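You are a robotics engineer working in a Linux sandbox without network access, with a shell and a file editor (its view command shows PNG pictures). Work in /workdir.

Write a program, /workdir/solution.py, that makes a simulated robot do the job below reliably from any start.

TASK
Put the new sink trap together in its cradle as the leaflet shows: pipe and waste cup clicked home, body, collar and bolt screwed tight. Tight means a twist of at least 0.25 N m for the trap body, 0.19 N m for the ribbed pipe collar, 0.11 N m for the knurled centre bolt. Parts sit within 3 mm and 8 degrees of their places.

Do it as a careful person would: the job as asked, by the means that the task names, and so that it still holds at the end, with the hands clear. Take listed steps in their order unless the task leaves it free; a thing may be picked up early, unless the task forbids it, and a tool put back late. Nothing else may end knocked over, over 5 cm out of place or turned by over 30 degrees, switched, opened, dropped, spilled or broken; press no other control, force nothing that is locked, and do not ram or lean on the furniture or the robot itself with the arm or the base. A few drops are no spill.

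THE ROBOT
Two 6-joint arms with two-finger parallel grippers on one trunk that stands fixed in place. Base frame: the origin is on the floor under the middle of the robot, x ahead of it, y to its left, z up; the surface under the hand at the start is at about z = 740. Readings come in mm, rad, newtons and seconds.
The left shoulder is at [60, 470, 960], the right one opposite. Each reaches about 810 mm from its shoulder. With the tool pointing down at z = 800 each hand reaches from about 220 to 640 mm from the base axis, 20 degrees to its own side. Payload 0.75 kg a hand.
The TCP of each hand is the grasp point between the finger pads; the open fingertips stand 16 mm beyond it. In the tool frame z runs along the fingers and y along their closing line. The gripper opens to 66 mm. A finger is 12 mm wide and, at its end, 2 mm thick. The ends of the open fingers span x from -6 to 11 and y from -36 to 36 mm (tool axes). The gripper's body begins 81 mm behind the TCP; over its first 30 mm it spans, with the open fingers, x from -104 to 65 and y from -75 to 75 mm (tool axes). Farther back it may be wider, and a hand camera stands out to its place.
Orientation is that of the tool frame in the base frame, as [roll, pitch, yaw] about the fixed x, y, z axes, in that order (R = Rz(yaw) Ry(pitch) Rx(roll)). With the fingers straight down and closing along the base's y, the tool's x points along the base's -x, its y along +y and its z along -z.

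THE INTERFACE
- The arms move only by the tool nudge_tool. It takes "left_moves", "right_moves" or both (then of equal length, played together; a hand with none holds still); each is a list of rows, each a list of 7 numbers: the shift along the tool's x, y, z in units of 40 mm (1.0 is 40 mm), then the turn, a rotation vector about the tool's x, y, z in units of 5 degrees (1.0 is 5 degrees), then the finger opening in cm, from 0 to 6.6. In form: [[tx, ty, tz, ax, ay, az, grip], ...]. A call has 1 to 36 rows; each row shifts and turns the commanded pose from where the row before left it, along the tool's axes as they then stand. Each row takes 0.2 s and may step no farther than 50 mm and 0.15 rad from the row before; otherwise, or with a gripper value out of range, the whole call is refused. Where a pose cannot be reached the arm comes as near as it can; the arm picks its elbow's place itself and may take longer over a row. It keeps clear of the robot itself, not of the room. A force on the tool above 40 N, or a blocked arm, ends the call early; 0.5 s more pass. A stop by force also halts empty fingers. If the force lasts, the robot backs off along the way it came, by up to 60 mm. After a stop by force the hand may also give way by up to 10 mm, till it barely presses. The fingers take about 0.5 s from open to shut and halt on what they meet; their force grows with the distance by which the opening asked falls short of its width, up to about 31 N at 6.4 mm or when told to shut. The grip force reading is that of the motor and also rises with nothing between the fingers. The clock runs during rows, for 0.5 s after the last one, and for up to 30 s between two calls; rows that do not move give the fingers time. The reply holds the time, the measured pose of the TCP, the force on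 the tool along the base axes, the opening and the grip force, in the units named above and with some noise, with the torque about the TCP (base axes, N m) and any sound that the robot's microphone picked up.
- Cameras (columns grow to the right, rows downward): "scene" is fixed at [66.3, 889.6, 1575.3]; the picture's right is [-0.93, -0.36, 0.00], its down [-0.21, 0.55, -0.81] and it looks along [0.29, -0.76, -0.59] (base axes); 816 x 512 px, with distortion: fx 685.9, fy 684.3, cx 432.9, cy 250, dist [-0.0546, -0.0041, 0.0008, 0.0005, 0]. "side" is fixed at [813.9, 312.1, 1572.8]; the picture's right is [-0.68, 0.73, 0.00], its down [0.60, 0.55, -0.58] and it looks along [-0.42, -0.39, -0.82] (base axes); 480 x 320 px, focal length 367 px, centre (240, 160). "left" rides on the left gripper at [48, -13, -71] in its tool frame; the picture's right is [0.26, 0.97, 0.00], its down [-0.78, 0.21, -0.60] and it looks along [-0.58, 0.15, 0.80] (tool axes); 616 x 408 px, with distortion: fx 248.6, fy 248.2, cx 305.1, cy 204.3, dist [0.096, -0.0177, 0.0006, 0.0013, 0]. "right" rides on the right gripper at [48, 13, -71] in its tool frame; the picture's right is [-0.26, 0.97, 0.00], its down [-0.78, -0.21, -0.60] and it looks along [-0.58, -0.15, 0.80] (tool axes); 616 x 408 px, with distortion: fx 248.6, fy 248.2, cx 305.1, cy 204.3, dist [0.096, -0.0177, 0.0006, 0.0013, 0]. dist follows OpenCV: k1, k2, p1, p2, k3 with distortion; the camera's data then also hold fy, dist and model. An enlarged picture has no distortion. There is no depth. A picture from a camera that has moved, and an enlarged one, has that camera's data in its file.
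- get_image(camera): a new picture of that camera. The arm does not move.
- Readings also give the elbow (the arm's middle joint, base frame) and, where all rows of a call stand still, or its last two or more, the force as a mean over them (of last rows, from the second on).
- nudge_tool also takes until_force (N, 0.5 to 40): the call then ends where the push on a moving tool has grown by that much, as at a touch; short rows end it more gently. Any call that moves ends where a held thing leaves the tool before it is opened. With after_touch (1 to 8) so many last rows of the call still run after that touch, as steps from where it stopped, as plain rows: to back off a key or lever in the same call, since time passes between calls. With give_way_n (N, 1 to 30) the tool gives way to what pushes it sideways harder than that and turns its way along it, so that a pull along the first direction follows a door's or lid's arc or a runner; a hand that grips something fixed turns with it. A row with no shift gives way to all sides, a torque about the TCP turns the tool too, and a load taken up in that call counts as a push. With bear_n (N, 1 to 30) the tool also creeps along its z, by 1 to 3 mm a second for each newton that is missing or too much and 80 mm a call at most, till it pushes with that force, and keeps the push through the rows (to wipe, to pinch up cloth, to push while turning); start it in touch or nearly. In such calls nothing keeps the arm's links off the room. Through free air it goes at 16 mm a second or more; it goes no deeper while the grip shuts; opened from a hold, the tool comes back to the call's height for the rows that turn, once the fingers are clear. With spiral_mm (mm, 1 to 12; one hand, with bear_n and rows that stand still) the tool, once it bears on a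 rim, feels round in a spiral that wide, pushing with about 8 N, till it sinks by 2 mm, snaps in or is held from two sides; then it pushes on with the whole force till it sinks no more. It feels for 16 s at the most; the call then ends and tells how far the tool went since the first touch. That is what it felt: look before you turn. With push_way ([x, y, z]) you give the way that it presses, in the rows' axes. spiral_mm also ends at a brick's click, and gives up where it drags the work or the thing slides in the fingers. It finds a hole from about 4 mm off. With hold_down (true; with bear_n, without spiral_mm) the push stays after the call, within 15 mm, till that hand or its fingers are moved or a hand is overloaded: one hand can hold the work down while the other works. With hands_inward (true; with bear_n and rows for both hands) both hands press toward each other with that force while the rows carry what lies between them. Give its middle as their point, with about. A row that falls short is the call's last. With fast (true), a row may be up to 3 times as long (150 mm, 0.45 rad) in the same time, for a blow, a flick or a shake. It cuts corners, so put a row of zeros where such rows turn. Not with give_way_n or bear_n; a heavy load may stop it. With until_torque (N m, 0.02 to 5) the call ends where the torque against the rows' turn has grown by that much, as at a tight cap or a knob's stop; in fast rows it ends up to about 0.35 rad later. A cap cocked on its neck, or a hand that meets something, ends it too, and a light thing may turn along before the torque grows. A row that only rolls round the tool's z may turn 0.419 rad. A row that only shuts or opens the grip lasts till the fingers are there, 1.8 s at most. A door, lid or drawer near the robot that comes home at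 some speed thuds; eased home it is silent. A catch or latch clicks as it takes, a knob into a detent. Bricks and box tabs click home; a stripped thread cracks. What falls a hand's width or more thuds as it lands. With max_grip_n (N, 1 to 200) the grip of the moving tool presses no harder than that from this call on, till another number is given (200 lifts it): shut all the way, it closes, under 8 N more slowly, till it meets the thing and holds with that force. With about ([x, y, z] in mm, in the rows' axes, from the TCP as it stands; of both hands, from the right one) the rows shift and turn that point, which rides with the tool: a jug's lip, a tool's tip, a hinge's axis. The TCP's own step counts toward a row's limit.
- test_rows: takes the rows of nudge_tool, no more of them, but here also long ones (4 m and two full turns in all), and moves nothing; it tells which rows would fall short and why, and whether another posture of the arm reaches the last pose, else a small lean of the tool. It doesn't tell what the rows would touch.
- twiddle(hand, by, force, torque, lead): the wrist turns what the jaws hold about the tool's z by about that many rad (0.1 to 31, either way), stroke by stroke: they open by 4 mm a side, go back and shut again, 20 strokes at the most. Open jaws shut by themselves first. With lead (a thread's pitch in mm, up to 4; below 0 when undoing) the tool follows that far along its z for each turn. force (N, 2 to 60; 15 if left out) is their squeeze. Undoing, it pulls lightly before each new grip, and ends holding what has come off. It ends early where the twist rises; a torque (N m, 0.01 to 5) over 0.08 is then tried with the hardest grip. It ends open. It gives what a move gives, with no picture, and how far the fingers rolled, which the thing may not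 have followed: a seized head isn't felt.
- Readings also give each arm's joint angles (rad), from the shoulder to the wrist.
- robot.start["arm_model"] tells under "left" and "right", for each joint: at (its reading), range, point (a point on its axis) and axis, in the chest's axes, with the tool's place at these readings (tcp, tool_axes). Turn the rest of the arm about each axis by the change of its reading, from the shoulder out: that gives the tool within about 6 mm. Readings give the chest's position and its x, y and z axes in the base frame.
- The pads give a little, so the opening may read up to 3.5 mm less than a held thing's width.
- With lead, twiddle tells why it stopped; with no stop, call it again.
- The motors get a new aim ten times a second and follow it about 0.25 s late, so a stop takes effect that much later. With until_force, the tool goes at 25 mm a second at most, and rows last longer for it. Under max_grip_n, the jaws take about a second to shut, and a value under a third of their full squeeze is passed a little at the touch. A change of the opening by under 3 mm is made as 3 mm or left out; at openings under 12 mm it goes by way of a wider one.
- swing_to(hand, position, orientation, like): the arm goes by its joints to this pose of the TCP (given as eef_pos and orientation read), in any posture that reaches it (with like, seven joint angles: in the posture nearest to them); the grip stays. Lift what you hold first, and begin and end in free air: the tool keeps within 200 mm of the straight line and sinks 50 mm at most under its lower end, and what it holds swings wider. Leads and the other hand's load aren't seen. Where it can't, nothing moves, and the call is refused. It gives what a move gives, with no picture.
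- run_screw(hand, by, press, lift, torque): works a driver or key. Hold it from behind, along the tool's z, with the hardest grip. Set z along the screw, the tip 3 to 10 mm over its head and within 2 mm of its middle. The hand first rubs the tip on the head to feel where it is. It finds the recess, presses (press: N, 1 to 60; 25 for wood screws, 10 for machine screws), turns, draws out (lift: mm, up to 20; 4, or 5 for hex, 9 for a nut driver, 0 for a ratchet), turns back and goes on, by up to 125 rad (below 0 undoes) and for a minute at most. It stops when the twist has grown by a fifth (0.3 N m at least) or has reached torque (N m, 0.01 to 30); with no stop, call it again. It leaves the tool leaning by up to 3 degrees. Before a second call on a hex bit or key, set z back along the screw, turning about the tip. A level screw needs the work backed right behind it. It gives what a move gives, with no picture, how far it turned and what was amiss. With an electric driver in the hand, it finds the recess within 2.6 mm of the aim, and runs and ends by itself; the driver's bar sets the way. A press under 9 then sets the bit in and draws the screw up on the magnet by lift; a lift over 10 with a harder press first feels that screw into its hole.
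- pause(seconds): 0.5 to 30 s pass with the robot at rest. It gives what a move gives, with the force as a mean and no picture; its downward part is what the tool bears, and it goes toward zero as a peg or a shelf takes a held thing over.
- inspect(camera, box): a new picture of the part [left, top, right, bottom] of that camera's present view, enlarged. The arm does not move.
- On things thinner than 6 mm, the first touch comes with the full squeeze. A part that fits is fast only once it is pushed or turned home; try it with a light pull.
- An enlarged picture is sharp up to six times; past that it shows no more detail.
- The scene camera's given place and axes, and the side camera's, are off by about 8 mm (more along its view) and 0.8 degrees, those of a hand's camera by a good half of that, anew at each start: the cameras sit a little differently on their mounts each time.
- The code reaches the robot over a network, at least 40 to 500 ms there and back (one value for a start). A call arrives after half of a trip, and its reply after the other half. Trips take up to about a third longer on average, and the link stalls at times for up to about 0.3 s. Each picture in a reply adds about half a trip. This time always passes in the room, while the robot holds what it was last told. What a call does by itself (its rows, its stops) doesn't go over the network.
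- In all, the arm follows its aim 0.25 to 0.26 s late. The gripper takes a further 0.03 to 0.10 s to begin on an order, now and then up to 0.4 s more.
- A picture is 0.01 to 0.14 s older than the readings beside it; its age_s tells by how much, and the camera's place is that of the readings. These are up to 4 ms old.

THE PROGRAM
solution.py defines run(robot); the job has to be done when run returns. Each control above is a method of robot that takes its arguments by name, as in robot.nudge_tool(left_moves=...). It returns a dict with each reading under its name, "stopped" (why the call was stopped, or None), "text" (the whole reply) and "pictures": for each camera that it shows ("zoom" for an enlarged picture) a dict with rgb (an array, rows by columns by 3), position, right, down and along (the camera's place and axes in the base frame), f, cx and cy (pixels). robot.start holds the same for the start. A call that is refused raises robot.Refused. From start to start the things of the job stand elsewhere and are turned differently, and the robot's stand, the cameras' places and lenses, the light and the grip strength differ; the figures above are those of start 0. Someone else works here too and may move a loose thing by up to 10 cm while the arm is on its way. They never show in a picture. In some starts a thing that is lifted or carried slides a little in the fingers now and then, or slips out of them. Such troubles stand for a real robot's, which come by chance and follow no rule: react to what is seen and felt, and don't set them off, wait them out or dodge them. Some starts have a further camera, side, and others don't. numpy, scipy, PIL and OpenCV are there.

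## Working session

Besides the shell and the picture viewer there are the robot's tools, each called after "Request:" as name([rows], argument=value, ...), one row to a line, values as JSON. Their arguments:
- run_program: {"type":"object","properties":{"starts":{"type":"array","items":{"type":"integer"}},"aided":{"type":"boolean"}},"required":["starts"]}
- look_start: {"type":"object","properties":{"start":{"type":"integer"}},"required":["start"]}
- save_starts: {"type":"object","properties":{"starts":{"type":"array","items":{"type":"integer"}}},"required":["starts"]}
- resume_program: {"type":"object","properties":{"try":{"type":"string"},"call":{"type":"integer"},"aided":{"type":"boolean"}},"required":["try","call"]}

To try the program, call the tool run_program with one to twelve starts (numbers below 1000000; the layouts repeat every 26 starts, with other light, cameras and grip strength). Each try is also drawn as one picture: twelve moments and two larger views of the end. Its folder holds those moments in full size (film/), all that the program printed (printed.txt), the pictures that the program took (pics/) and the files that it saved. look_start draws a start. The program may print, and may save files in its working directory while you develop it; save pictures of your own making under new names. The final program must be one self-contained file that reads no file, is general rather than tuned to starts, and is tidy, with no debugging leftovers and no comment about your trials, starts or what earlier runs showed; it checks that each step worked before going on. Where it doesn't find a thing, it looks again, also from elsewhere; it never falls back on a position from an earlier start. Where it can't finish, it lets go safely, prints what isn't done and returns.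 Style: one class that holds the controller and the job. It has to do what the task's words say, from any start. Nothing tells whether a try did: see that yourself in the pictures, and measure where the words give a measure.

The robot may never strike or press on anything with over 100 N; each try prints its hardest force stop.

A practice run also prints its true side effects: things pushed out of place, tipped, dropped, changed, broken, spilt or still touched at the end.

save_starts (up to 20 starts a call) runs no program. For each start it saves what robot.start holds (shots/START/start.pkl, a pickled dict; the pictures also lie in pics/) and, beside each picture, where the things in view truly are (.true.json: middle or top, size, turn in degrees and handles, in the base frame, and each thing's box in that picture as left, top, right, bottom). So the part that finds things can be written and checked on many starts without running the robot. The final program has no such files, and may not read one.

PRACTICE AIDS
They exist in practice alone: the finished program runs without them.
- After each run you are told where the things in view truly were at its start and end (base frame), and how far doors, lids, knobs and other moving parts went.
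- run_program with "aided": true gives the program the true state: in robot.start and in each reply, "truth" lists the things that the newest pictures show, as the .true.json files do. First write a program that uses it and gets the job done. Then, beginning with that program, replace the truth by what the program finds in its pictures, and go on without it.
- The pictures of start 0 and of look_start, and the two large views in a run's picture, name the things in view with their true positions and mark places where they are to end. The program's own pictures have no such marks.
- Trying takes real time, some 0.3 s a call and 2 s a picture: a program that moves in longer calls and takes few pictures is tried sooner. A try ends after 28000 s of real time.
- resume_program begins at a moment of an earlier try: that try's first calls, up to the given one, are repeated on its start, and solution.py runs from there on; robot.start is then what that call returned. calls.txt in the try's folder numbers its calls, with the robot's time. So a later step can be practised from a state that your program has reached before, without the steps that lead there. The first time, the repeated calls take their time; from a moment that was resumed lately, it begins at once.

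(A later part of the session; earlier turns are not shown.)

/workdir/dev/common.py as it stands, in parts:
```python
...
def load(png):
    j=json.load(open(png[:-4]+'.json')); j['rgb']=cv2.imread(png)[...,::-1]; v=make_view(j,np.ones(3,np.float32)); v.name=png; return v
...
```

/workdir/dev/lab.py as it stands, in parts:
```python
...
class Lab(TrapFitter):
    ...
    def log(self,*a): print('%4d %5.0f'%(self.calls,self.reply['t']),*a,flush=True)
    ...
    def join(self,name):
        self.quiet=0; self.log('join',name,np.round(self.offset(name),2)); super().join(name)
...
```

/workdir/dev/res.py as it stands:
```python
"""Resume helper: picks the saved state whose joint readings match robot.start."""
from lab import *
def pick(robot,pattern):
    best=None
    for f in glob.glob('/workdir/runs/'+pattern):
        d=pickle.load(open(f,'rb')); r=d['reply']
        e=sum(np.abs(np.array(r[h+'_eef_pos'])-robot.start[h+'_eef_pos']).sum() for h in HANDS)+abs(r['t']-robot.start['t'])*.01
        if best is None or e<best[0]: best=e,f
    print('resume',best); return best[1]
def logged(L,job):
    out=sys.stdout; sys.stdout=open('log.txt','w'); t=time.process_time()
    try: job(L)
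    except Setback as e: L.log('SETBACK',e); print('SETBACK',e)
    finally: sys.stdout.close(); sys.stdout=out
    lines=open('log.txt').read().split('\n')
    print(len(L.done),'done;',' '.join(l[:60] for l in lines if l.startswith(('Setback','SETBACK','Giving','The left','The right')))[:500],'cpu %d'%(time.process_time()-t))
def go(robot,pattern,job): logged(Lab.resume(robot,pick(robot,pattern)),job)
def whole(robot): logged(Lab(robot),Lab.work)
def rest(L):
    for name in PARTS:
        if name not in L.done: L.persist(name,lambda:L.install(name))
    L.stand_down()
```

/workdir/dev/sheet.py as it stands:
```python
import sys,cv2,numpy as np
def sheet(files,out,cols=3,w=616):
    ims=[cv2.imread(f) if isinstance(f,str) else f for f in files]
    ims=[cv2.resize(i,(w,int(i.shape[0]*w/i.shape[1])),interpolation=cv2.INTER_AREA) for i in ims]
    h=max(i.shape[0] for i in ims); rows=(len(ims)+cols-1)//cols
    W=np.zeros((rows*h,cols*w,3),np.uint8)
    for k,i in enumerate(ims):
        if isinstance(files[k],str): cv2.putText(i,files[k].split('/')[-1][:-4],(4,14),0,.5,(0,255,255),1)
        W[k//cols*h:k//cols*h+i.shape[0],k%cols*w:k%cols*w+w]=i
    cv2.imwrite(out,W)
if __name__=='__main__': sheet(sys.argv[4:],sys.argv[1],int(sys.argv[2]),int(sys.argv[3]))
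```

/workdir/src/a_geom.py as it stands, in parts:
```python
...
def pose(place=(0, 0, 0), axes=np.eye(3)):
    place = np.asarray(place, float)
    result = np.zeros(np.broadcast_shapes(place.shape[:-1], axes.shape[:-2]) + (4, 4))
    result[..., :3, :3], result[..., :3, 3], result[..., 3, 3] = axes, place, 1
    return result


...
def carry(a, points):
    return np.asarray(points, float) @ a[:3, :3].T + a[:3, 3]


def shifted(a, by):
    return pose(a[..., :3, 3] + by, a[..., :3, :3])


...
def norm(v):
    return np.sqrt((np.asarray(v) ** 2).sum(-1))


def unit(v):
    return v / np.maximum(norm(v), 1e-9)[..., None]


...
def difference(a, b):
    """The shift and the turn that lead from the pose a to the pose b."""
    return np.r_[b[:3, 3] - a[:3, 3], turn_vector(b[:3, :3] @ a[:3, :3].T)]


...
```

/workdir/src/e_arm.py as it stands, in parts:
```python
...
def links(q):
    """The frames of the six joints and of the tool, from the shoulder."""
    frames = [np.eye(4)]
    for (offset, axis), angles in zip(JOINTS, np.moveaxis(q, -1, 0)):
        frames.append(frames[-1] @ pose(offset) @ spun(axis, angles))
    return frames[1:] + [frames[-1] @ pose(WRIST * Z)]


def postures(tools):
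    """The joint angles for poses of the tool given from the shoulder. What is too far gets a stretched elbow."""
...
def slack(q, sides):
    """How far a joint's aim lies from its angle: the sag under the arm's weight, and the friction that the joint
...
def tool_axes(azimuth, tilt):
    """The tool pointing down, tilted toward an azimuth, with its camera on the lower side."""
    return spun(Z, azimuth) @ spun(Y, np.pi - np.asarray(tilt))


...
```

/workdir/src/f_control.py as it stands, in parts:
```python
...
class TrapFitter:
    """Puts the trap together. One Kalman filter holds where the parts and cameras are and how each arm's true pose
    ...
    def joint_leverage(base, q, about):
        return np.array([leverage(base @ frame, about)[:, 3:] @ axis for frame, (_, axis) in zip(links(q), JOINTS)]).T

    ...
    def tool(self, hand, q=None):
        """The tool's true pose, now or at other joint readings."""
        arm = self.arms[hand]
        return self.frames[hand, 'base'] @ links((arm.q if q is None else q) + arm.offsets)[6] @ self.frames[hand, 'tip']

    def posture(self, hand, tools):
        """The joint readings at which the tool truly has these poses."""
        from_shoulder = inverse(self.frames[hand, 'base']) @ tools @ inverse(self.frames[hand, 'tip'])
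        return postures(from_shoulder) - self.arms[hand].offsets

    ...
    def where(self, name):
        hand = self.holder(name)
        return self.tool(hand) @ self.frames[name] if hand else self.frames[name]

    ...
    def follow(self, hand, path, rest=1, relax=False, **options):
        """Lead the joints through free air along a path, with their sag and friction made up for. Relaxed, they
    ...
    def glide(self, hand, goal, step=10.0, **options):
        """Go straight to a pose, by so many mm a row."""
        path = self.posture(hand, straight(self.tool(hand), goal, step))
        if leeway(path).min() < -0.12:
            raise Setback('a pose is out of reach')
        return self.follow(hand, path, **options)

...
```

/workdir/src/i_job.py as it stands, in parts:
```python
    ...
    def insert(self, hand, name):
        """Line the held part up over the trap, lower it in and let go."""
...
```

View /tmp/s.jpg

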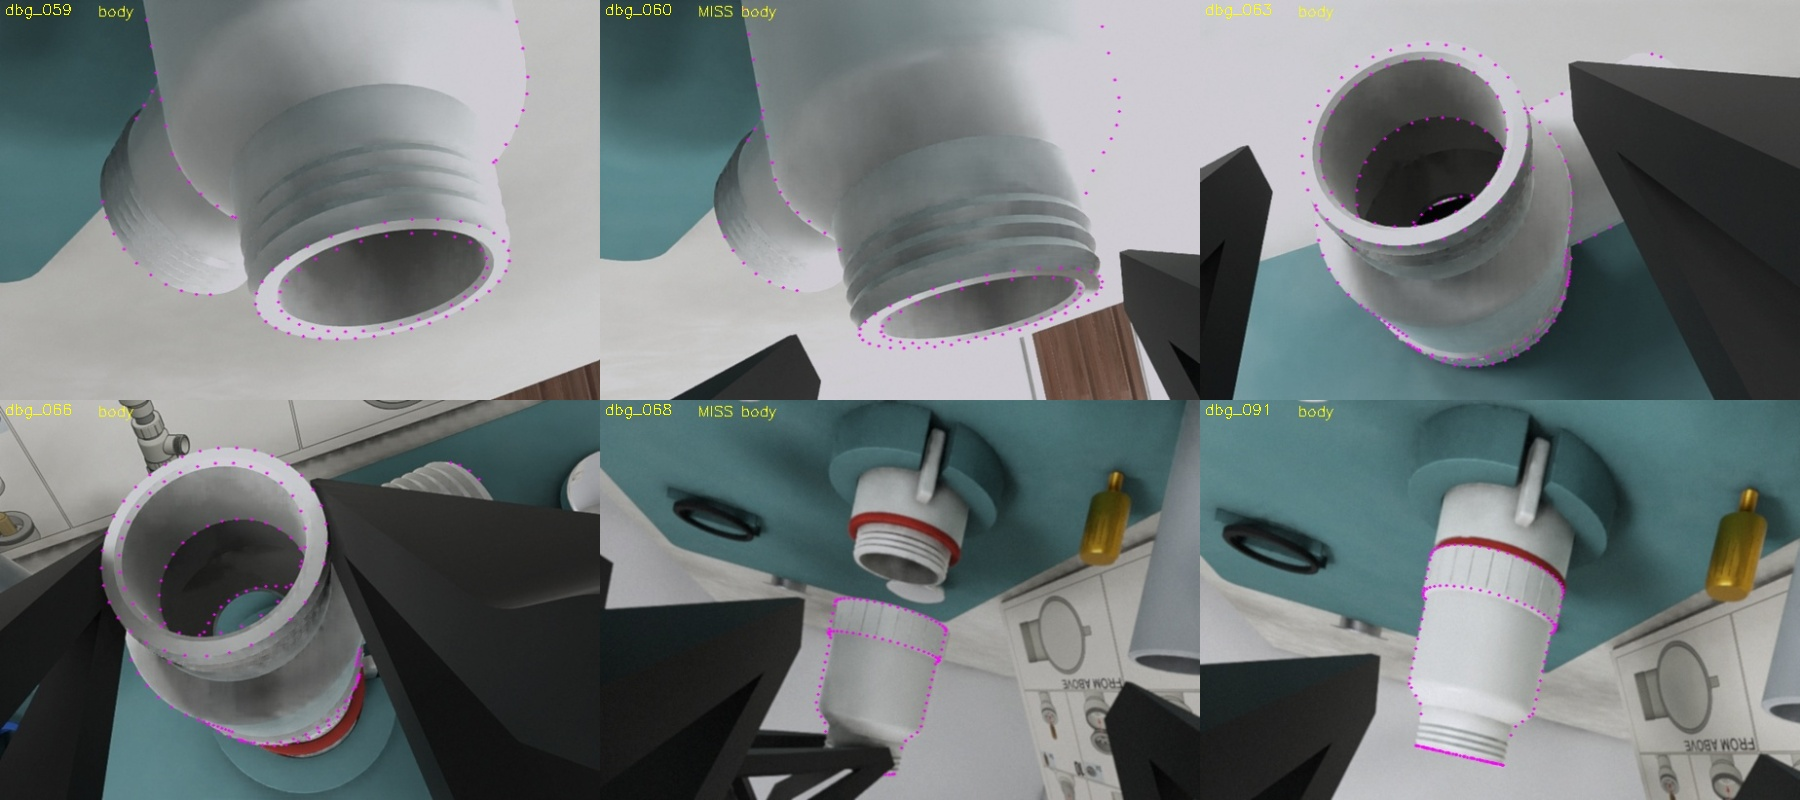

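```bash
cd /workdir; cat > solution.py <<'EOF'
import sys; sys.path.insert(0,'/workdir/dev')
from res import *
NUDGES=np.stack(np.meshgrid(*[np.arange(-20,21)*0.4]*3),-1).reshape(-1,3)
def steer2(self,hand,shift,point=np.zeros(3)):
    arm=self.arms[hand]; q=arm.q; aimed=links(arm.aim)[6]
    friction=slack(q,1)-slack(q,0)
    rates=np.linalg.inv(self.joint_leverage(np.eye(4),arm.aim,aimed[:3,3]))[:,:3]@aimed[:3,:3]
    pulls=arm.sides*friction+NUDGES@rates.T
    moves=(pulls-np.clip(pulls,-friction,friction))@self.joint_leverage(self.frames[hand,'base'],q+arm.offsets,carry(self.tool(hand),point))[:3].T
    best=(norm(moves-shift)**2+0.004*norm(NUDGES)**2).argmin()
    self.play(hand,postures(aimed@pose(NUDGES[best]))[None])
    arm.sides=np.clip((pulls[best]-arm.q+q)/friction,-1,1)
    return moves[best]
def job(L):
    data=[]; old=L.play
    def play(hand,aims,**o):
        a=L.arms[hand]; rec=dict(hand=hand,aim0=a.aim.copy(),q0=a.q.copy(),t0=L.reply['t'],aims=np.array(aims),sides=a.sides.copy()); r=old(hand,aims,**o)
        rec.update(q1=a.q.copy(),t1=L.reply['t'],F=L.reply[hand+'_contact_force'],T=L.reply[hand+'_ft_torque']); data.append(rec); return r
    L.play=play; rng=np.random.default_rng(1)
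    for hand,az,tilt,pos in (('left',-.7,.6,(500,60,1010)),('left',-.7,.4,(480,160,880)),('right',.7,.6,(500,-60,950)),('right',.5,.4,(400,-260,880))):
        g=pose(pos)@tool_axes(az,tilt); a=L.arms[hand]
        L.follow(hand,np.linspace(a.q,L.posture(hand,shifted(g,20*Z)),12)[1:],relax=True)
        for k in range(4):
            L.glide(hand,shifted(g,20*Z),rest=2); L.glide(hand,shifted(g,8*Z),5,rest=2)
            goal=g[:3,3]+np.r_[rng.normal(size=2)*1.2,0]; tr=[]
            for j in range(9):
                p=L.tool(hand)[:3,3]; miss=p-goal
                sh=np.r_[-0.8*miss[:2]/max(1,norm(miss[:2])/2),-np.clip(0.6*miss[2],0,3)]
                pred=steer2(L,hand,sh); e=L.tool(hand)[:3,3]-p-pred
                tr.append('%.1f/%.1f(%.1f)'%(norm(miss[:2]),miss[2],norm(e)))
            L.log(' '.join(tr),'%.1fdeg'%(norm(difference(g,L.tool(hand))[3:])/DEG))
        L.follow(hand,np.linspace(a.q,L.posture(hand,PARKED[hand]),12)[1:],relax=True)
    pickle.dump(data,open('servo.pkl','wb'))
def run(robot): logged(Lab(robot),job)
EOF
```

```text
(no output)
```

Request:
run_program(starts=[0])

```text
start 0: the program ran to its end; ended at 191 s after 184 calls; force stops 0; side effects: none; picture: runs/065_start0/film.png
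truly, at the start (base frame, mm): red bowl seal middle [400.0, 135.0, 761.0], turned -90.0 degrees; blue pipe washer middle [535.0, 155.0, 762.0], turned -90.0 degrees; black waste gasket middle [395.0, -180.0, 761.0], turned -90.0 degrees; waste flange middle [432.0, -384.0, 752.0], turned 83.0 degrees; domed stopper middle [621.0, -272.0, 761.0], turned 25.0 degrees; trap body middle [351.0, 257.0, 790.0], turned 91.0 degrees; tail pipe middle [581.0, 76.0, 797.0], turned -137.0 degrees; ribbed pipe collar middle [489.0, -90.0, 761.0], turned -108.0 degrees; waste cup middle [511.0, 87.0, 773.0], turned -76.0 degrees; knurled centre bolt middle [635.0, 23.0, 770.0], turned -77.0 degrees; trap bowl middle [525.0, -5.0, 778.0], turned -90.0 degrees; teal trap board middle [480.0, -5.0, 755.0], turned -90.0 degrees
truly, at the end (base frame, mm): red bowl seal middle [400.0, 135.0, 761.0], turned -90.0 degrees; blue pipe washer middle [535.0, 155.0, 762.0], turned -90.0 degrees; black waste gasket middle [395.0, -180.0, 761.0], turned -90.0 degrees; waste flange middle [432.0, -384.0, 752.0], turned 83.0 degrees; domed stopper middle [621.0, -272.0, 761.0], turned 25.0 degrees; trap body middle [351.0, 257.0, 790.0], turned 91.0 degrees; tail pipe middle [581.0, 76.0, 797.0], turned -137.0 degrees; ribbed pipe collar middle [489.0, -90.0, 761.0], turned -108.0 degrees; waste cup middle [511.0, 87.0, 773.0], turned -76.0 degrees; knurled centre bolt middle [635.0, 23.0, 770.0], turned -77.0 degrees
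0 done;  cpu 3
```

```bash
cd /workdir; cat runs/065_start0/log.txt
```

```text
  12    14 0.7/10.8(1.0) 0.8/8.5(0.4) 0.4/6.1(0.5) 0.6/3.3(1.2) 0.6/0.2(1.7) 0.7/-1.6(1.7) 0.5/-3.2(0.3) 0.2/-3.4(0.2) 0.2/-3.5(0.4) 1.0deg
  23    24 1.6/9.8(0.5) 0.8/7.1(1.8) 0.3/2.4(0.7) 0.3/1.5(0.7) 0.5/0.2(0.6) 0.6/-0.0(0.0) 0.1/-0.0(0.2) 0.0/-0.2(0.2) 0.1/-0.3(0.2) 0.6deg
  34    34 1.7/11.1(1.3) 0.4/9.3(0.9) 0.7/6.5(2.2) 1.1/1.4(0.5) 0.6/0.4(0.3) 0.2/0.3(0.1) 0.1/0.2(1.5) 0.8/-1.2(2.3) 0.9/-3.4(2.0) 1.2deg
  45    44 1.7/9.5(1.9) 0.7/4.7(1.3) 0.6/3.2(2.4) 1.1/-0.9(1.7) 0.6/-2.5(1.0) 0.2/-3.6(1.0) 0.2/-4.6(0.1) 0.1/-4.7(0.1) 0.2/-4.8(0.2) 0.6deg
  58    61 0.9/9.6(0.8) 0.8/7.0(0.2) 0.4/4.0(1.4) 0.2/0.2(0.2) 0.3/0.2(0.2) 0.4/0.2(0.4) 0.4/0.1(0.1) 0.1/-0.0(0.2) 0.2/-0.0(0.1) 0.9deg
  69    72 0.7/8.3(0.6) 0.7/5.7(1.2) 0.9/1.8(1.4) 1.3/1.7(0.4) 0.5/0.6(0.2) 0.2/0.4(0.1) 0.1/0.1(0.3) 0.2/-0.1(0.3) 0.4/-0.3(0.5) 0.5deg
  80    82 0.9/9.2(0.5) 0.3/5.7(0.8) 0.5/3.2(0.6) 0.4/1.4(0.7) 0.9/0.5(1.0) 0.7/-0.7(2.0) 0.2/-2.7(0.4) 0.5/-2.7(0.1) 0.1/-2.5(0.2) 0.5deg
  91    92 1.9/9.5(0.1) 0.5/6.4(1.0) 0.3/4.3(0.1) 0.3/1.8(0.3) 0.2/0.4(1.3) 0.2/-1.1(0.1) 0.1/-1.1(0.2) 0.2/-1.1(0.2) 0.3/-1.0(0.4) 0.3deg
 104   109 0.2/6.0(1.3) 0.0/4.3(0.3) 0.1/2.0(0.7) 0.1/0.1(0.2) 0.3/0.2(0.6) 0.6/0.5(0.7) 0.7/0.6(0.3) 0.4/0.4(0.1) 0.2/0.3(1.5) 1.1deg
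 115   119 1.3/7.5(0.6) 0.7/4.6(1.0) 0.2/2.9(0.6) 0.1/1.7(0.3) 0.2/1.0(0.6) 0.1/0.9(0.6) 0.5/-0.3(0.4) 0.5/-0.4(0.3) 0.5/-0.5(0.4) 0.8deg
 126   130 0.2/8.5(0.7) 0.5/6.1(0.9) 0.6/2.6(1.1) 0.3/2.2(0.6) 0.4/0.4(0.2) 0.4/0.2(0.4) 0.5/0.2(0.5) 0.3/-0.1(0.5) 0.4/-0.1(0.8) 0.9deg
 137   140 2.3/8.0(1.1) 1.5/5.9(0.7) 1.0/2.9(0.8) 0.7/1.8(0.2) 0.1/0.7(0.8) 0.4/-0.4(0.6) 0.5/-0.9(1.1) 1.0/-0.3(0.7) 0.9/0.2(0.6) 0.8deg
 150   157 4.3/7.5(0.3) 2.4/4.4(0.5) 1.0/1.4(1.1) 0.7/-0.1(0.6) 0.8/-0.3(0.5) 0.5/-0.6(0.5) 0.7/-0.9(1.0) 0.8/-1.9(0.8) 0.7/-2.3(0.4) 0.5deg
 161   167 0.4/7.4(0.4) 0.3/3.9(0.9) 0.7/1.0(2.0) 1.8/1.5(1.6) 1.8/1.0(0.5) 0.1/0.3(0.2) 0.1/0.5(2.3) 2.0/-0.9(2.2) 2.1/-2.3(0.3) 0.2deg
 172   177 2.4/8.1(0.4) 1.2/5.1(0.5) 0.5/1.9(0.5) 0.3/1.3(0.9) 0.8/0.8(2.0) 1.3/-0.9(1.8) 0.8/-2.7(0.8) 0.9/-3.1(1.7) 0.7/-4.8(0.7) 0.3deg
 183   188 3.4/7.6(0.9) 1.8/4.0(0.8) 1.0/1.1(0.8) 0.6/0.5(0.8) 0.8/0.6(0.4) 0.5/0.6(0.3) 0.5/-0.0(0.6) 0.7/0.2(0.2) 0.3/0.2(0.3) 1.0deg
```

```bash
cd /workdir/dev; cat > t_servo7.py <<'EOF'
from common import *
D=pickle.load(open('/workdir/runs/065_start0/servo.pkl','rb'))
np.set_printoptions(precision=1,suppress=True,linewidth=200,formatter={'float':lambda x:'%5.1f'%x})
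n=0
for i,d in enumerate(D[:60]+D[135:175]):
    q=d['q0']; J=TrapFitter.joint_leverage(np.eye(4),d['q1'],links(d['q1'])[6][:3,3]); tau=(J[:3].T/1000@np.array(d['F'])+J[3:].T@np.array(d['T']))/STIFFNESS*1000
    if len(d['aims'])>1: print('travel',d['sides'],'tau',tau[[0,1,2,4]]); continue
    a=d['aims'][-1]; s0=slack(q,0)
    l1=(a-q-s0)*1000; l2=(a-d['q1']-s0)*1000
    print(i,' | '.join('%5.1f %5.1f %5.1f [%5.1f]'%((a-d['aim0'])[j]*1000,(d['q1']-q)[j]*1000,l2[j],-tau[j]) for j in (0,1,2,4)))
EOF
python t_servo7.py
```

```text
travel [  0.0   0.0   0.0   0.0   0.0   0.0] tau [ -1.4   3.4   3.9   8.8]
travel [  0.7  -1.0  -1.0  -1.0  -0.9  -1.0] tau [  4.9   7.1   5.1   6.0]
travel [ -0.8  -1.0   1.0   1.0  -1.0   1.0] tau [  4.9  -2.4  -7.5 -28.9]
3   6.0  -0.1   3.9 [  6.7] |   1.9  -0.6 -17.4 [  1.9] |  10.5   9.6   7.4 [  7.3] | -12.7 -11.5  -3.9 [ 28.9]
4   0.9   0.6   4.2 [ 25.0] |   1.6  -0.7 -15.1 [  1.6] |   9.9  10.3   7.0 [  7.1] | -11.6 -12.5  -3.0 [ 28.3]
5   0.9   1.4   3.7 [ 11.0] |   0.8  -1.3 -13.0 [  1.8] |  10.2  11.4   5.8 [  6.8] | -11.0 -10.2  -3.8 [ 26.7]
6  -0.8   0.2   2.7 [  3.9] |   2.1   0.1 -11.0 [  0.2] |   9.2  10.9   4.1 [  4.3] | -11.3 -12.7  -2.4 [ 18.7]
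7  -4.1   0.2  -1.6 [  3.3] |   1.9  -0.7  -8.4 [  0.1] |   4.8   8.2   0.7 [  3.7] |  -6.5  -9.8   1.0 [ 15.9]
8  -0.8  -0.2  -2.2 [ -9.3] |   1.5  -0.6  -6.4 [  0.8] |   7.3   7.3   0.7 [  5.1] |  -8.7  -9.3   1.5 [ 20.1]
9  -0.8  -0.3  -2.7 [-10.8] |   1.6   0.1  -4.9 [  2.7] |   7.1   1.3   6.5 [  5.1] |  -8.6  -3.3  -3.8 [ 15.7]
10   0.0  -0.1  -2.5 [ -9.2] |   1.0  -0.3  -3.6 [  1.5] |  -0.6   1.0   5.0 [  4.3] |  -0.5  -1.1  -3.1 [ 14.6]
11   0.8  -0.1  -1.6 [ -6.6] |  -0.2  -0.5  -3.3 [  2.7] |   2.2   0.4   6.8 [  5.0] |  -2.0  -2.4  -2.8 [ 15.0]
travel [ -1.0   1.0  -1.0  -1.0   1.0  -1.0] tau [  4.5   0.8   6.4  28.1]
travel [  1.0   1.0   1.0  -1.0  -1.0   1.0] tau [ -3.5  -4.5  -3.4  -3.9]
14  -6.4  -1.1  -2.6 [ -7.2] |   5.1   4.3  21.2 [  4.0] |   0.9   2.0   5.4 [  3.9] |  -5.7  -5.8  -2.5 [  7.0]
15  -0.6  -0.9  -2.3 [-11.4] |   4.9   8.0  18.2 [ -2.3] |  -9.2  -0.1  -3.6 [ -6.2] |   4.3  -0.3   2.1 [-24.7]
16   3.1  -0.2   1.0 [  3.3] |  -5.8   0.6  11.9 [  3.1] |  14.3   2.3   8.4 [  3.1] |  -8.7  -3.8  -2.8 [  5.8]
17   1.6   0.5   2.1 [  2.6] |  -0.5  -0.6  12.1 [  3.3] |   2.6   5.1   5.9 [  4.3] |  -2.2  -3.8  -1.2 [ 11.6]
18  -5.6   0.1  -3.6 [  0.7] |   5.2   0.6  16.6 [ -1.4] |  -7.8  -0.4  -1.5 [ -4.5] |   2.9   0.1   1.6 [-17.1]
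19  -0.8  -0.8  -3.5 [ -9.4] |   1.1  -0.3  18.0 [  2.3] |  -0.7   0.7  -2.9 [  1.0] |  -0.4  -0.8   2.0 [ -1.6]
20   0.0  -0.1  -3.4 [  1.8] |   0.0   0.1  17.9 [  1.3] |  -0.0   0.3  -3.2 [  0.7] |   0.0   0.1   2.0 [ -0.3]
21  -0.0  -0.3  -3.1 [ -9.1] |  -0.0   0.6  17.2 [  0.4] |   0.0  -0.9  -2.3 [ -2.5] |  -0.0   0.6   1.4 [-13.1]
22   0.0  -0.3  -2.8 [ -5.1] |   0.0   0.1  17.1 [ -0.0] |   0.0  -0.1  -2.1 [ -2.4] |  -0.0  -0.1   1.5 [-11.6]
travel [  1.0  -1.0  -1.0  -1.0   1.0   1.0] tau [  8.4   5.2   4.0   5.2]
travel [ -1.0  -1.0   1.0   1.0  -1.0  -1.0] tau [  7.5  -0.9  -6.4 -26.7]
25   7.6   2.7   2.2 [  3.8] |   1.7  -0.1 -18.6 [  0.7] |  10.8   7.2  10.1 [  6.2] | -12.9 -10.1  -5.5 [ 27.0]
26   0.9   1.9   1.2 [ 17.1] |   0.7  -1.4 -16.4 [ -0.2] |  10.3  12.4   8.0 [  5.7] | -11.1 -12.9  -3.6 [ 26.7]
27  -5.0  -0.2  -3.6 [  8.3] |   2.2  -0.6 -13.6 [  0.1] |  12.8  17.5   3.3 [  5.8] | -14.7 -15.5  -2.9 [ 25.9]
28  -0.8   0.3  -4.7 [ -3.9] |   2.1  -0.3 -11.3 [  2.8] |  11.0   6.7   7.7 [  7.4] | -13.1 -13.9  -2.1 [ 27.1]
29  -0.9  -1.5  -4.0 [ -0.3] |  -1.1  -0.3 -12.0 [  1.0] |   2.5   0.9   9.3 [  4.8] |  -1.4  -0.3  -3.1 [ 18.1]
30   2.6  -0.1  -1.3 [  1.4] |   2.6  -0.3  -9.0 [  1.4] |   0.9   1.5   8.7 [  6.0] |  -3.6  -2.8  -4.0 [ 23.2]
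31  -0.1  -0.2  -1.2 [-11.4] |  -2.0  -0.9 -10.2 [  0.2] |   1.1   5.3   4.5 [  5.1] |   0.9  -2.1  -1.0 [ 21.5]
32   2.6  -0.1   1.5 [ -4.3] |   3.3   0.2  -7.1 [  2.0] |   6.5   7.5   3.6 [  6.7] |  -9.9  -8.7  -2.2 [ 25.0]
33   0.9   0.2   2.2 [  9.2] |   1.5  -0.5  -5.1 [  3.8] |   7.2   7.2   3.6 [  8.0] |  -8.7  -8.5  -2.4 [ 26.5]
travel [  0.1   1.0  -1.0  -1.0   1.0   1.0] tau [  5.7   0.4   6.3  29.5]
travel [ -1.0   1.0   1.0   1.0  -1.0  -1.0] tau [  4.8  -2.6  -2.8  -5.5]
36  -1.8  -2.9  -1.6 [ -0.5] |  -4.5  -1.2  17.1 [  3.9] |   8.6  15.4  -0.3 [  3.9] |  -3.9  -6.9   0.3 [  8.3]
37  -1.4  -1.1  -1.9 [ -1.6] |   8.3   2.4  22.9 [  0.9] |  -6.6   0.0  -6.9 [ -2.2] |  -1.6   0.6  -1.9 [-14.5]
38  -0.3  -0.9  -1.3 [ -3.6] |  -9.7   0.0  13.3 [  1.2] |  20.0  13.3  -0.2 [  3.1] | -10.3 -12.1  -0.1 [ 10.1]
39   5.8   0.4   4.1 [  3.2] |   2.3   0.6  14.9 [  2.5] |   8.1   5.7   2.2 [  4.4] | -10.7  -9.7  -1.1 [ 12.9]
40   0.3   0.2   4.2 [ -4.3] |   9.6   2.0  22.5 [  0.8] | -11.3   0.2  -9.3 [ -1.7] |   1.7  -1.9   2.5 [-12.3]
41   0.0   0.0   4.2 [-10.2] |   1.0   1.5  22.0 [  0.5] |  -0.5   0.5 -10.3 [ -1.9] |  -0.5  -1.0   3.1 [-11.6]
42   0.0   0.1   4.1 [ -4.1] |  -0.0   0.3  21.7 [  0.6] |   0.0  -0.1 -10.2 [ -2.4] |   0.0  -0.2   3.3 [-14.4]
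43   0.0   0.1   4.0 [  3.5] |   0.0   0.6  21.1 [  0.7] |  -0.0  -0.9  -9.3 [ -1.9] |   0.0   0.6   2.7 [-11.6]
44  -0.9   0.1   3.0 [ -1.4] |  -1.9   0.5  18.7 [ -0.4] |   0.9  -0.5  -8.0 [ -3.7] |   1.0   0.1   3.6 [-17.0]
travel [  0.0   0.0   0.0   0.0   0.0   0.0] tau [  0.8   0.3  -0.4  -2.2]
travel [  0.0   0.0   0.0   0.0   0.0   0.0] tau [  0.7   0.2   0.6   1.4]
travel [  1.0  -1.0   1.0  -1.0   0.7  -0.6] tau [  6.0   1.1  -4.3 -18.7]
travel [ -1.0   1.0   1.0   1.0  -1.0   1.0] tau [  4.2  -3.8  -4.6  -8.8]
49   5.6   1.4   1.6 [  5.2] |   2.5   3.9  17.9 [  1.1] |   6.9   3.6   9.9 [  1.7] |  -9.2  -7.6  -4.4 [  3.1]
50   0.4   0.2   1.7 [ -2.8] |   7.1   5.5  19.5 [  0.5] | -12.7   0.3  -3.2 [ -3.5] |   5.6  -0.2   1.4 [-13.2]
51  -5.4  -0.9  -2.8 [  0.9] |   4.7   7.5  16.8 [  0.1] |   1.1  -0.3  -1.8 [ -4.5] |  -6.0  -0.3  -4.3 [-19.2]
52   1.0  -0.2  -1.6 [  2.5] |  -1.8   0.6  14.5 [  1.4] |   2.1  -1.1   1.4 [ -1.3] |  -0.4   0.4  -5.1 [ -9.6]
53   4.6   0.1   2.8 [ 10.8] |  -1.4   0.3  12.8 [  0.8] |   1.4  -0.4   3.2 [ -0.0] |   0.1  -0.5  -4.5 [ -3.2]
54   0.3   1.0   2.1 [ -9.4] |  -6.6  -0.3   6.5 [  1.7] |   7.3   1.1   9.4 [  2.2] |  -0.7  -1.4  -3.8 [  4.8]
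55  -4.9  -0.3  -2.4 [  2.2] |   3.6  -0.0  10.2 [ -0.0] |  -9.0   0.6  -0.2 [ -2.5] |   5.2  -0.4   1.7 [ -8.5]
56   0.8  -0.1  -1.5 [ -0.8] |   2.0   0.4  11.8 [ -1.4] |  -2.5  -0.7  -1.9 [ -4.1] |   0.6   0.6   1.7 [-11.5]
57   0.8  -0.1  -0.6 [ -5.8] |  -0.1   0.2  11.5 [ -2.3] |  -1.8  -0.9  -2.9 [ -7.0] |   2.0   2.9   0.7 [-20.6]
travel [ -1.0  -1.0  -1.0   1.0   1.0  -1.0] tau [  9.3   5.8   5.2   7.2]
travel [  1.0   1.0   1.0  -1.0  -1.0   1.0] tau [  8.0  -1.8  -2.0  -2.0]
60   0.8   1.6   0.5 [  3.5] |  -2.4  -0.1  17.8 [ -3.4] |  -3.9  -2.6 -10.9 [ -7.2] |   6.4   5.0   9.4 [-22.4]
61  -5.6  -0.6  -4.6 [  0.5] |  -2.9   0.1  14.8 [  1.9] |  -1.2  -1.7 -10.4 [ -1.5] |   3.8   3.7   9.5 [ -8.9]
travel [  0.0   0.0   0.0   0.0   0.0   0.0] tau [  1.6   1.1   2.1  -1.8]
travel [  0.0   0.0   0.0   0.0   0.0   0.0] tau [ -0.8   0.5   0.8   4.1]
travel [  1.0   1.0  -1.0   1.0  -1.0  -1.0] tau [ -5.7   0.7   4.0  14.1]
travel [ -0.6   1.0   1.0  -1.0  -1.0   1.0] tau [ -5.6  -3.1  -4.0  -5.8]
66   5.4   1.0   2.6 [  8.2] |   1.7   1.5  15.9 [  2.6] |  10.1  10.8   5.8 [  3.1] | -11.5 -11.5  -2.7 [  4.4]
67  -5.9   0.1  -3.4 [ -5.9] |   1.1   2.7  14.3 [  2.8] |  11.0   9.4   7.3 [  3.3] | -12.4 -12.7  -2.4 [  4.5]
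68  -1.1  -2.6  -2.0 [ -7.8] |  -0.1   0.3  13.8 [  3.8] |   3.1   5.0   5.4 [  4.9] |  -3.0  -2.5  -2.9 [  7.6]
69   5.1  -0.1   3.1 [  6.8] |   0.9   0.2  14.5 [  3.3] |   1.0   0.7   5.8 [  4.0] |  -1.7  -1.1  -3.4 [  6.0]
70   1.3   1.8   2.6 [  4.2] |   1.9   0.2  16.2 [  2.7] |   1.2   1.8   5.1 [  3.8] |  -3.1  -4.3  -2.2 [  6.4]
71  -5.0  -0.6  -1.8 [  0.1] |   0.3   0.0  16.5 [  3.9] |   1.9   1.3   5.7 [  5.3] |  -2.4  -1.4  -3.2 [  9.2]
72   0.0   0.2  -2.0 [ -4.0] |   0.6   1.8  15.3 [  2.8] |   1.4   1.9   5.3 [  2.2] |  -2.0  -4.0  -1.2 [  1.1]
73   0.4  -0.7  -0.9 [ -6.3] |   5.4   6.4  14.3 [ -0.3] | -18.7  -8.7  -4.8 [ -2.5] |  13.3   7.3   4.8 [ -5.5]
74   5.0   0.3   3.7 [  4.8] |  -1.5   0.3  12.6 [ -1.0] |  -1.7  -0.9  -5.6 [ -5.6] |   3.5   2.1   6.2 [-15.0]
travel [  0.9  -1.0  -1.0   1.0   1.0  -1.0] tau [ -2.8   3.8   3.3   2.3]
travel [ -1.0   1.0   1.0  -1.0  -1.0   1.0] tau [ -2.0  -2.2  -1.3   2.3]
77   7.4   1.3   3.5 [  3.0] |   7.0   8.4  14.2 [  1.9] |   3.4   2.5   7.3 [  3.0] | -10.0  -9.5  -3.2 [  4.9]
78   0.4   1.5   2.4 [ -4.0] |   8.7   8.4  14.6 [  1.6] | -14.7  -0.5  -6.8 [ -0.8] |   6.0  -2.9   5.7 [ -6.8]
79  -4.9  -3.5   0.9 [ -4.2] |   2.7   0.7  16.6 [  0.9] |   1.6  -0.9  -4.2 [ -0.9] |  -4.5  -7.1   8.3 [ -6.3]
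80   1.3  -0.0   2.2 [ -2.8] |  -5.9   1.5   9.3 [ -1.6] |  -2.6  -0.2  -6.6 [ -2.6] |   8.5  -0.3  17.0 [ -4.4]
81   0.2   0.1   2.3 [-12.9] |  -8.5  -0.5   1.3 [ -0.7] |   0.8   0.1  -5.9 [ -0.2] |   7.7  10.5  14.3 [  3.0]
82   0.0  -0.1   2.4 [ -4.4] |   0.0  -0.4   1.6 [ -2.4] |   0.0   0.1  -6.0 [ -2.1] |  -0.0  -0.2  14.5 [ -1.3]
83   0.7   0.1   3.0 [ -0.0] |  -6.3  -0.4  -4.2 [  0.1] |  14.3   5.0   3.4 [  4.3] |  -8.0   0.6   5.9 [ 11.9]
84  -0.0  -0.1   3.1 [ -2.6] |  10.1  -0.0   5.9 [  1.3] |   6.7   8.7   1.4 [  3.6] | -16.8 -16.9   6.0 [  7.7]
85  -0.4   0.2   2.4 [ -2.6] |  13.1   2.0  17.0 [  3.1] |  -2.9   0.6  -2.1 [  2.6] | -10.2 -12.7   8.5 [  2.8]
travel [  1.0  -1.0  -1.0  -1.0   1.0   1.0] tau [ -7.9   3.1   1.6  -2.2]
travel [  1.0   1.0   1.0  -1.0  -1.0   1.0] tau [ -5.8  -2.1  -1.5   0.6]
88  -6.0  -1.2  -2.1 [  1.7] |  13.5  11.9  17.2 [ -1.1] | -20.8  -5.5  -8.8 [ -5.5] |   7.0  -0.4   4.6 [-15.2]
89   4.5   0.4   2.0 [  5.8] |  11.4  12.7  16.1 [ -0.4] |  -4.6  -6.0  -7.4 [ -3.7] |  -6.7  -0.1  -2.0 [-14.0]
90  -5.5  -1.4  -2.1 [-10.2] |  -5.3  -0.2  11.2 [  1.3] |  17.7   4.8   5.5 [  2.9] | -12.6 -10.8  -3.8 [  5.5]
91   0.1  -1.4  -0.6 [ -1.7] |   3.0   0.5  13.6 [  3.4] |   4.2   3.1   6.7 [  4.2] |  -7.2  -8.5  -2.5 [  5.9]
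92   5.1  -0.2   4.6 [ 13.1] |  -1.6   0.0  11.9 [  2.1] |   1.4   6.3   1.7 [  3.0] |   0.5  -3.1   1.1 [  5.0]
93   1.2   2.0   3.8 [  0.7] |   6.9   5.1  13.6 [ -0.1] |   3.6   0.3   5.0 [ -0.9] | -10.4  -4.7  -4.6 [ -4.6]
94   1.3   0.1   5.0 [ 10.8] |   2.6   0.3  15.9 [  1.4] |   2.6   1.7   5.9 [  1.3] |  -5.1  -2.9  -6.7 [ -0.4]
95  -5.0   0.2  -0.2 [  2.9] |   2.3   4.8  13.4 [  2.2] |   0.0   0.3   5.7 [  2.5] |  -2.5  -3.9  -5.4 [  2.9]
96  -0.1  -0.2  -0.1 [  7.1] |   5.0   2.2  16.2 [  0.7] |  -0.7   0.1   4.9 [ -0.2] |  -4.4  -2.8  -6.9 [ -4.4]
travel [  1.0  -1.0  -1.0   1.0   1.0   0.7] tau [ 13.7   3.4   2.4  -0.6]
travel [  1.0   1.0   1.0  -1.0  -1.0   1.0] tau [ -5.8  -2.1  -2.2  -0.9]
99  -8.9  -4.2  -2.0 [ -3.3] |   9.3  10.3  14.7 [  2.1] |  -0.3   0.7   5.6 [  2.5] |  -9.4  -9.2  -3.0 [  2.6]
```

```bash
cd /workdir; cat > solution.py <<'EOF'
import sys; sys.path.insert(0,'/workdir/dev')
from res import *
NUDGES=np.stack(np.meshgrid(*[np.arange(-20,21)*0.4]*3),-1).reshape(-1,3)
def steer2(self,hand,shift,dither,point=np.zeros(3)):
    arm=self.arms[hand]; q=arm.q; aimed=links(arm.aim)[6]
    friction=slack(q,1)-slack(q,0)
    rates=np.linalg.inv(self.joint_leverage(np.eye(4),arm.aim,aimed[:3,3]))[:,:3]@aimed[:3,:3]
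    pulls=arm.sides*friction+NUDGES@rates.T
    moves=(pulls-np.clip(pulls,-friction,friction))@self.joint_leverage(self.frames[hand,'base'],q+arm.offsets,carry(self.tool(hand),point))[:3].T
    best=(norm(moves-shift)**2+0.02*norm(NUDGES)**2).argmin(); u=NUDGES[best]
    self.play(hand,postures(aimed@pose(np.array([u-dither*unit(u),u]) if dither>norm(u)>0 else u[None])))
    moved=arm.q-q
    arm.sides=np.where(np.abs(moved)>0.0015,np.sign(moved),np.clip((pulls[best]-moved)/friction,-1,1))
    return moves[best]
def job(L):
    rng=np.random.default_rng(1); E={0:[],3.2:[]}
    for hand,az,tilt,pos in (('left',-.7,.6,(500,60,1010)),('left',-.7,.4,(480,160,880)),('right',.7,.6,(500,-60,950)),('right',.5,.4,(400,-260,880))):
        g=pose(pos)@tool_axes(az,tilt); a=L.arms[hand]
        L.follow(hand,np.linspace(a.q,L.posture(hand,shifted(g,20*Z)),12)[1:],relax=True)
        for k in range(6):
            dither=3.2*(k%2)
            L.glide(hand,shifted(g,20*Z),rest=2); L.glide(hand,shifted(g,8*Z),5,rest=2)
            goal=g[:3,3]+np.r_[rng.normal(size=2)*1.2,0]; tr=[]
            for j in range(9):
                p=L.tool(hand)[:3,3]; miss=p-goal
                sh=np.r_[-0.8*miss[:2]/max(1,norm(miss[:2])/2),-np.clip(0.6*miss[2],0,3)]
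                pred=steer2(L,hand,sh,dither); e=L.tool(hand)[:3,3]-p-pred; E[dither].append(e)
                tr.append('%.1f/%.1f(%.1f)'%(norm(miss[:2]),miss[2],norm(e)))
            L.log(dither,' '.join(tr),'%.1fdeg'%(norm(difference(g,L.tool(hand))[3:])/DEG))
        L.follow(hand,np.linspace(a.q,L.posture(hand,PARKED[hand]),12)[1:],relax=True)
    for k,e in E.items(): L.log(k,np.std(e,0),np.mean(e,0))
def run(robot): logged(Lab(robot),job)
EOF
```

```text
(no output)
```

Request:
run_program(starts=[0])

```text
start 0: the program ran to its end; ended at 291 s after 272 calls; force stops 0; side effects: none; picture: runs/066_start0/film.png
truly, at the start (base frame, mm): red bowl seal middle [400.0, 135.0, 761.0], turned -90.0 degrees; blue pipe washer middle [535.0, 155.0, 762.0], turned -90.0 degrees; black waste gasket middle [395.0, -180.0, 761.0], turned -90.0 degrees; waste flange middle [432.0, -384.0, 752.0], turned 83.0 degrees; domed stopper middle [621.0, -272.0, 761.0], turned 25.0 degrees; trap body middle [351.0, 257.0, 790.0], turned 91.0 degrees; tail pipe middle [581.0, 76.0, 797.0], turned -137.0 degrees; ribbed pipe collar middle [489.0, -90.0, 761.0], turned -108.0 degrees; waste cup middle [511.0, 87.0, 773.0], turned -76.0 degrees; knurled centre bolt middle [635.0, 23.0, 770.0], turned -77.0 degrees; trap bowl middle [525.0, -5.0, 778.0], turned -90.0 degrees; teal trap board middle [480.0, -5.0, 755.0], turned -90.0 degrees
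truly, at the end (base frame, mm): red bowl seal middle [400.0, 135.0, 761.0], turned -90.0 degrees; blue pipe washer middle [535.0, 155.0, 762.0], turned -90.0 degrees; black waste gasket middle [395.0, -180.0, 761.0], turned -90.0 degrees; waste flange middle [432.0, -384.0, 752.0], turned 83.0 degrees; domed stopper middle [621.0, -272.0, 761.0], turned 25.0 degrees; trap body middle [351.0, 257.0, 790.0], turned 91.0 degrees; tail pipe middle [581.0, 76.0, 797.0], turned -137.0 degrees; ribbed pipe collar middle [489.0, -90.0, 761.0], turned -108.0 degrees; waste cup middle [511.0, 87.0, 773.0], turned -76.0 degrees; knurled centre bolt middle [635.0, 23.0, 770.0], turned -77.0 degrees
0 done;  cpu 5
```

```bash
cd /workdir; cat runs/066_start0/log.txt
```

```text
  12    14 0.0 0.2/8.0(0.9) 0.6/4.4(0.4) 0.1/2.2(0.2) 0.2/1.1(1.8) 0.8/-1.3(0.1) 0.5/-1.2(0.3) 0.5/-1.2(0.2) 0.6/-1.4(0.6) 0.5/-1.5(0.3) 0.4deg
  23    25 3.2 1.8/8.9(2.1) 0.2/8.1(0.3) 0.5/5.2(0.6) 0.5/2.9(1.8) 1.0/-0.5(0.7) 1.0/-0.4(0.5) 0.1/-0.2(0.4) 0.5/-0.2(0.2) 0.2/-0.2(0.4) 1.2deg
  34    35 0.0 2.4/8.0(0.6) 0.7/5.2(0.7) 0.6/2.7(0.5) 0.7/1.2(0.7) 0.8/1.2(0.5) 0.9/0.6(0.6) 1.0/0.6(0.7) 0.7/0.7(0.6) 0.6/0.3(0.9) 1.2deg
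  45    47 3.2 1.1/11.7(2.0) 0.2/6.7(1.3) 0.3/4.9(1.1) 0.9/1.4(0.6) 0.4/1.3(0.2) 0.2/0.4(0.4) 0.2/0.5(0.1) 0.3/0.2(1.9) 2.2/0.2(2.2) 0.7deg
  56    56 0.0 1.2/9.8(0.3) 0.5/6.5(0.5) 0.3/3.2(0.5) 0.3/1.9(1.1) 0.4/1.8(1.1) 1.3/0.2(0.4) 0.7/-0.4(0.2) 0.6/-0.6(0.5) 0.5/-0.5(0.2) 1.0deg
  67    68 3.2 0.7/9.8(1.5) 0.3/8.4(0.5) 0.2/6.1(0.6) 0.6/3.6(0.7) 0.6/1.0(0.6) 0.7/0.3(0.6) 0.2/0.6(0.3) 0.4/0.1(0.2) 0.4/-0.0(0.1) 0.9deg
  80    85 0.0 1.2/7.9(1.0) 0.8/5.7(0.8) 0.7/3.5(1.0) 0.7/0.6(0.2) 0.5/0.2(0.5) 0.3/-0.2(0.3) 0.6/-0.2(0.7) 0.5/-0.7(0.4) 0.6/-0.6(0.6) 0.7deg
  91    96 3.2 2.0/9.5(0.7) 0.6/6.5(1.0) 0.7/2.8(1.3) 0.9/2.2(0.4) 0.4/0.4(0.7) 0.7/-0.3(0.3) 0.6/-0.3(0.2) 0.2/-0.6(0.0) 0.1/-0.6(0.0) 0.6deg
 102   107 0.0 0.2/8.3(0.5) 0.3/4.9(0.7) 0.5/1.4(0.6) 0.4/-0.0(0.5) 0.3/0.2(0.3) 0.3/0.3(0.4) 0.6/0.2(2.4) 1.7/1.9(1.7) 1.7/1.8(0.7) 0.9deg
 113   119 3.2 1.7/9.2(0.7) 1.2/6.2(1.1) 0.3/2.2(0.6) 0.8/1.1(1.1) 0.5/-0.5(1.5) 1.5/0.3(0.2) 0.4/-0.1(0.4) 0.5/-0.0(0.3) 0.5/0.1(0.2) 1.3deg
 124   129 0.0 0.1/9.1(0.6) 0.4/6.7(0.8) 0.3/2.9(0.5) 0.4/0.8(0.4) 0.2/0.6(0.8) 0.2/-0.5(0.2) 0.4/-0.4(0.8) 0.9/-0.2(0.1) 0.6/-0.3(0.8) 0.8deg
 135   141 3.2 1.2/7.9(1.0) 1.1/5.7(0.2) 0.6/2.8(0.9) 0.7/0.4(1.1) 1.1/-0.5(2.1) 1.8/-1.0(1.0) 1.2/-1.9(1.2) 0.9/-3.1(0.3) 0.8/-3.3(1.4) 0.6deg
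 148   158 0.0 2.8/8.1(0.7) 1.5/5.8(1.6) 1.0/4.3(0.7) 0.1/1.1(0.3) 0.2/0.7(0.2) 0.1/0.5(2.1) 1.4/-1.5(0.4) 0.4/-1.0(0.1) 0.3/-1.1(0.2) 0.4deg
 159   170 3.2 2.4/3.5(0.8) 0.2/1.3(0.9) 0.8/1.1(0.8) 1.0/0.4(1.1) 1.3/-0.1(0.3) 0.5/-0.3(0.4) 0.5/-0.6(0.7) 0.6/-0.4(0.1) 0.2/-0.4(2.2) 1.0deg
 170   180 0.0 0.7/6.7(0.3) 0.2/3.5(0.4) 0.1/1.9(1.0) 0.1/1.7(0.3) 0.1/0.8(0.6) 0.1/0.7(0.3) 0.2/0.3(0.2) 0.3/0.3(0.1) 0.4/0.3(0.5) 0.6deg
 181   192 3.2 2.6/8.3(0.9) 1.0/4.5(0.6) 0.3/1.1(1.7) 1.9/1.0(1.0) 0.5/0.8(2.6) 1.3/-2.1(1.4) 0.8/-1.8(0.2) 0.3/-1.7(0.4) 0.6/-1.6(0.2) 0.8deg
 192   202 0.0 2.5/8.0(0.5) 1.3/5.5(1.6) 0.4/0.8(0.4) 0.4/0.5(1.6) 0.8/-1.3(1.3) 0.5/-2.5(0.6) 0.6/-2.5(0.2) 0.1/-2.6(0.6) 0.5/-3.0(0.1) 0.5deg
 203   214 3.2 2.3/5.9(1.2) 0.7/4.0(0.8) 0.7/2.1(0.1) 0.4/0.7(1.9) 1.8/0.4(1.3) 1.3/0.8(0.7) 1.2/0.6(0.6) 0.9/0.3(0.2) 0.5/0.2(0.2) 1.1deg
 216   231 0.0 2.8/8.1(0.8) 2.2/5.0(0.9) 0.6/2.6(1.3) 0.8/2.3(1.0) 0.4/0.2(0.2) 0.2/0.2(0.2) 0.1/-0.0(0.2) 0.2/-0.2(0.4) 0.3/-0.6(0.5) 0.2deg
 227   243 3.2 0.5/8.3(1.3) 0.8/4.0(0.9) 0.7/2.2(0.6) 0.5/1.3(1.2) 0.9/1.3(0.6) 0.5/0.2(0.8) 1.0/0.3(0.9) 0.5/-0.3(0.7) 0.9/-0.1(1.4) 1.0deg
 238   253 0.0 1.6/7.2(0.4) 0.6/4.0(0.5) 0.3/1.5(0.7) 0.4/1.2(0.3) 0.5/0.4(0.6) 0.6/-0.0(0.3) 0.2/-0.0(0.1) 0.3/0.1(0.6) 0.8/0.4(1.1) 0.7deg
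 249   265 3.2 0.9/7.5(0.5) 0.1/4.1(0.9) 0.4/2.5(0.6) 0.7/0.8(1.0) 1.6/0.2(0.4) 0.7/-0.1(0.6) 0.6/-0.0(0.5) 0.6/0.1(1.5) 1.3/0.8(0.3) 1.3deg
 260   275 0.0 0.9/6.3(0.5) 0.1/3.7(0.5) 0.0/2.2(1.1) 1.0/1.1(0.7) 0.8/1.0(0.5) 0.8/0.8(1.1) 0.9/0.8(0.7) 0.9/0.9(0.2) 0.3/1.1(2.1) 1.3deg
 271   287 3.2 0.9/7.9(0.4) 0.4/5.2(0.6) 0.6/2.4(0.9) 0.9/1.2(0.5) 1.1/0.8(1.0) 1.3/0.7(0.4) 0.5/0.7(1.0) 1.1/0.7(0.7) 0.6/0.9(0.2) 0.9deg
 272   291 0 [0.37 0.33 0.6 ] [ 0.08 -0.02  0.  ]
 272   291 3.2 [0.47 0.53 0.64] [0.09 0.1  0.04]
```

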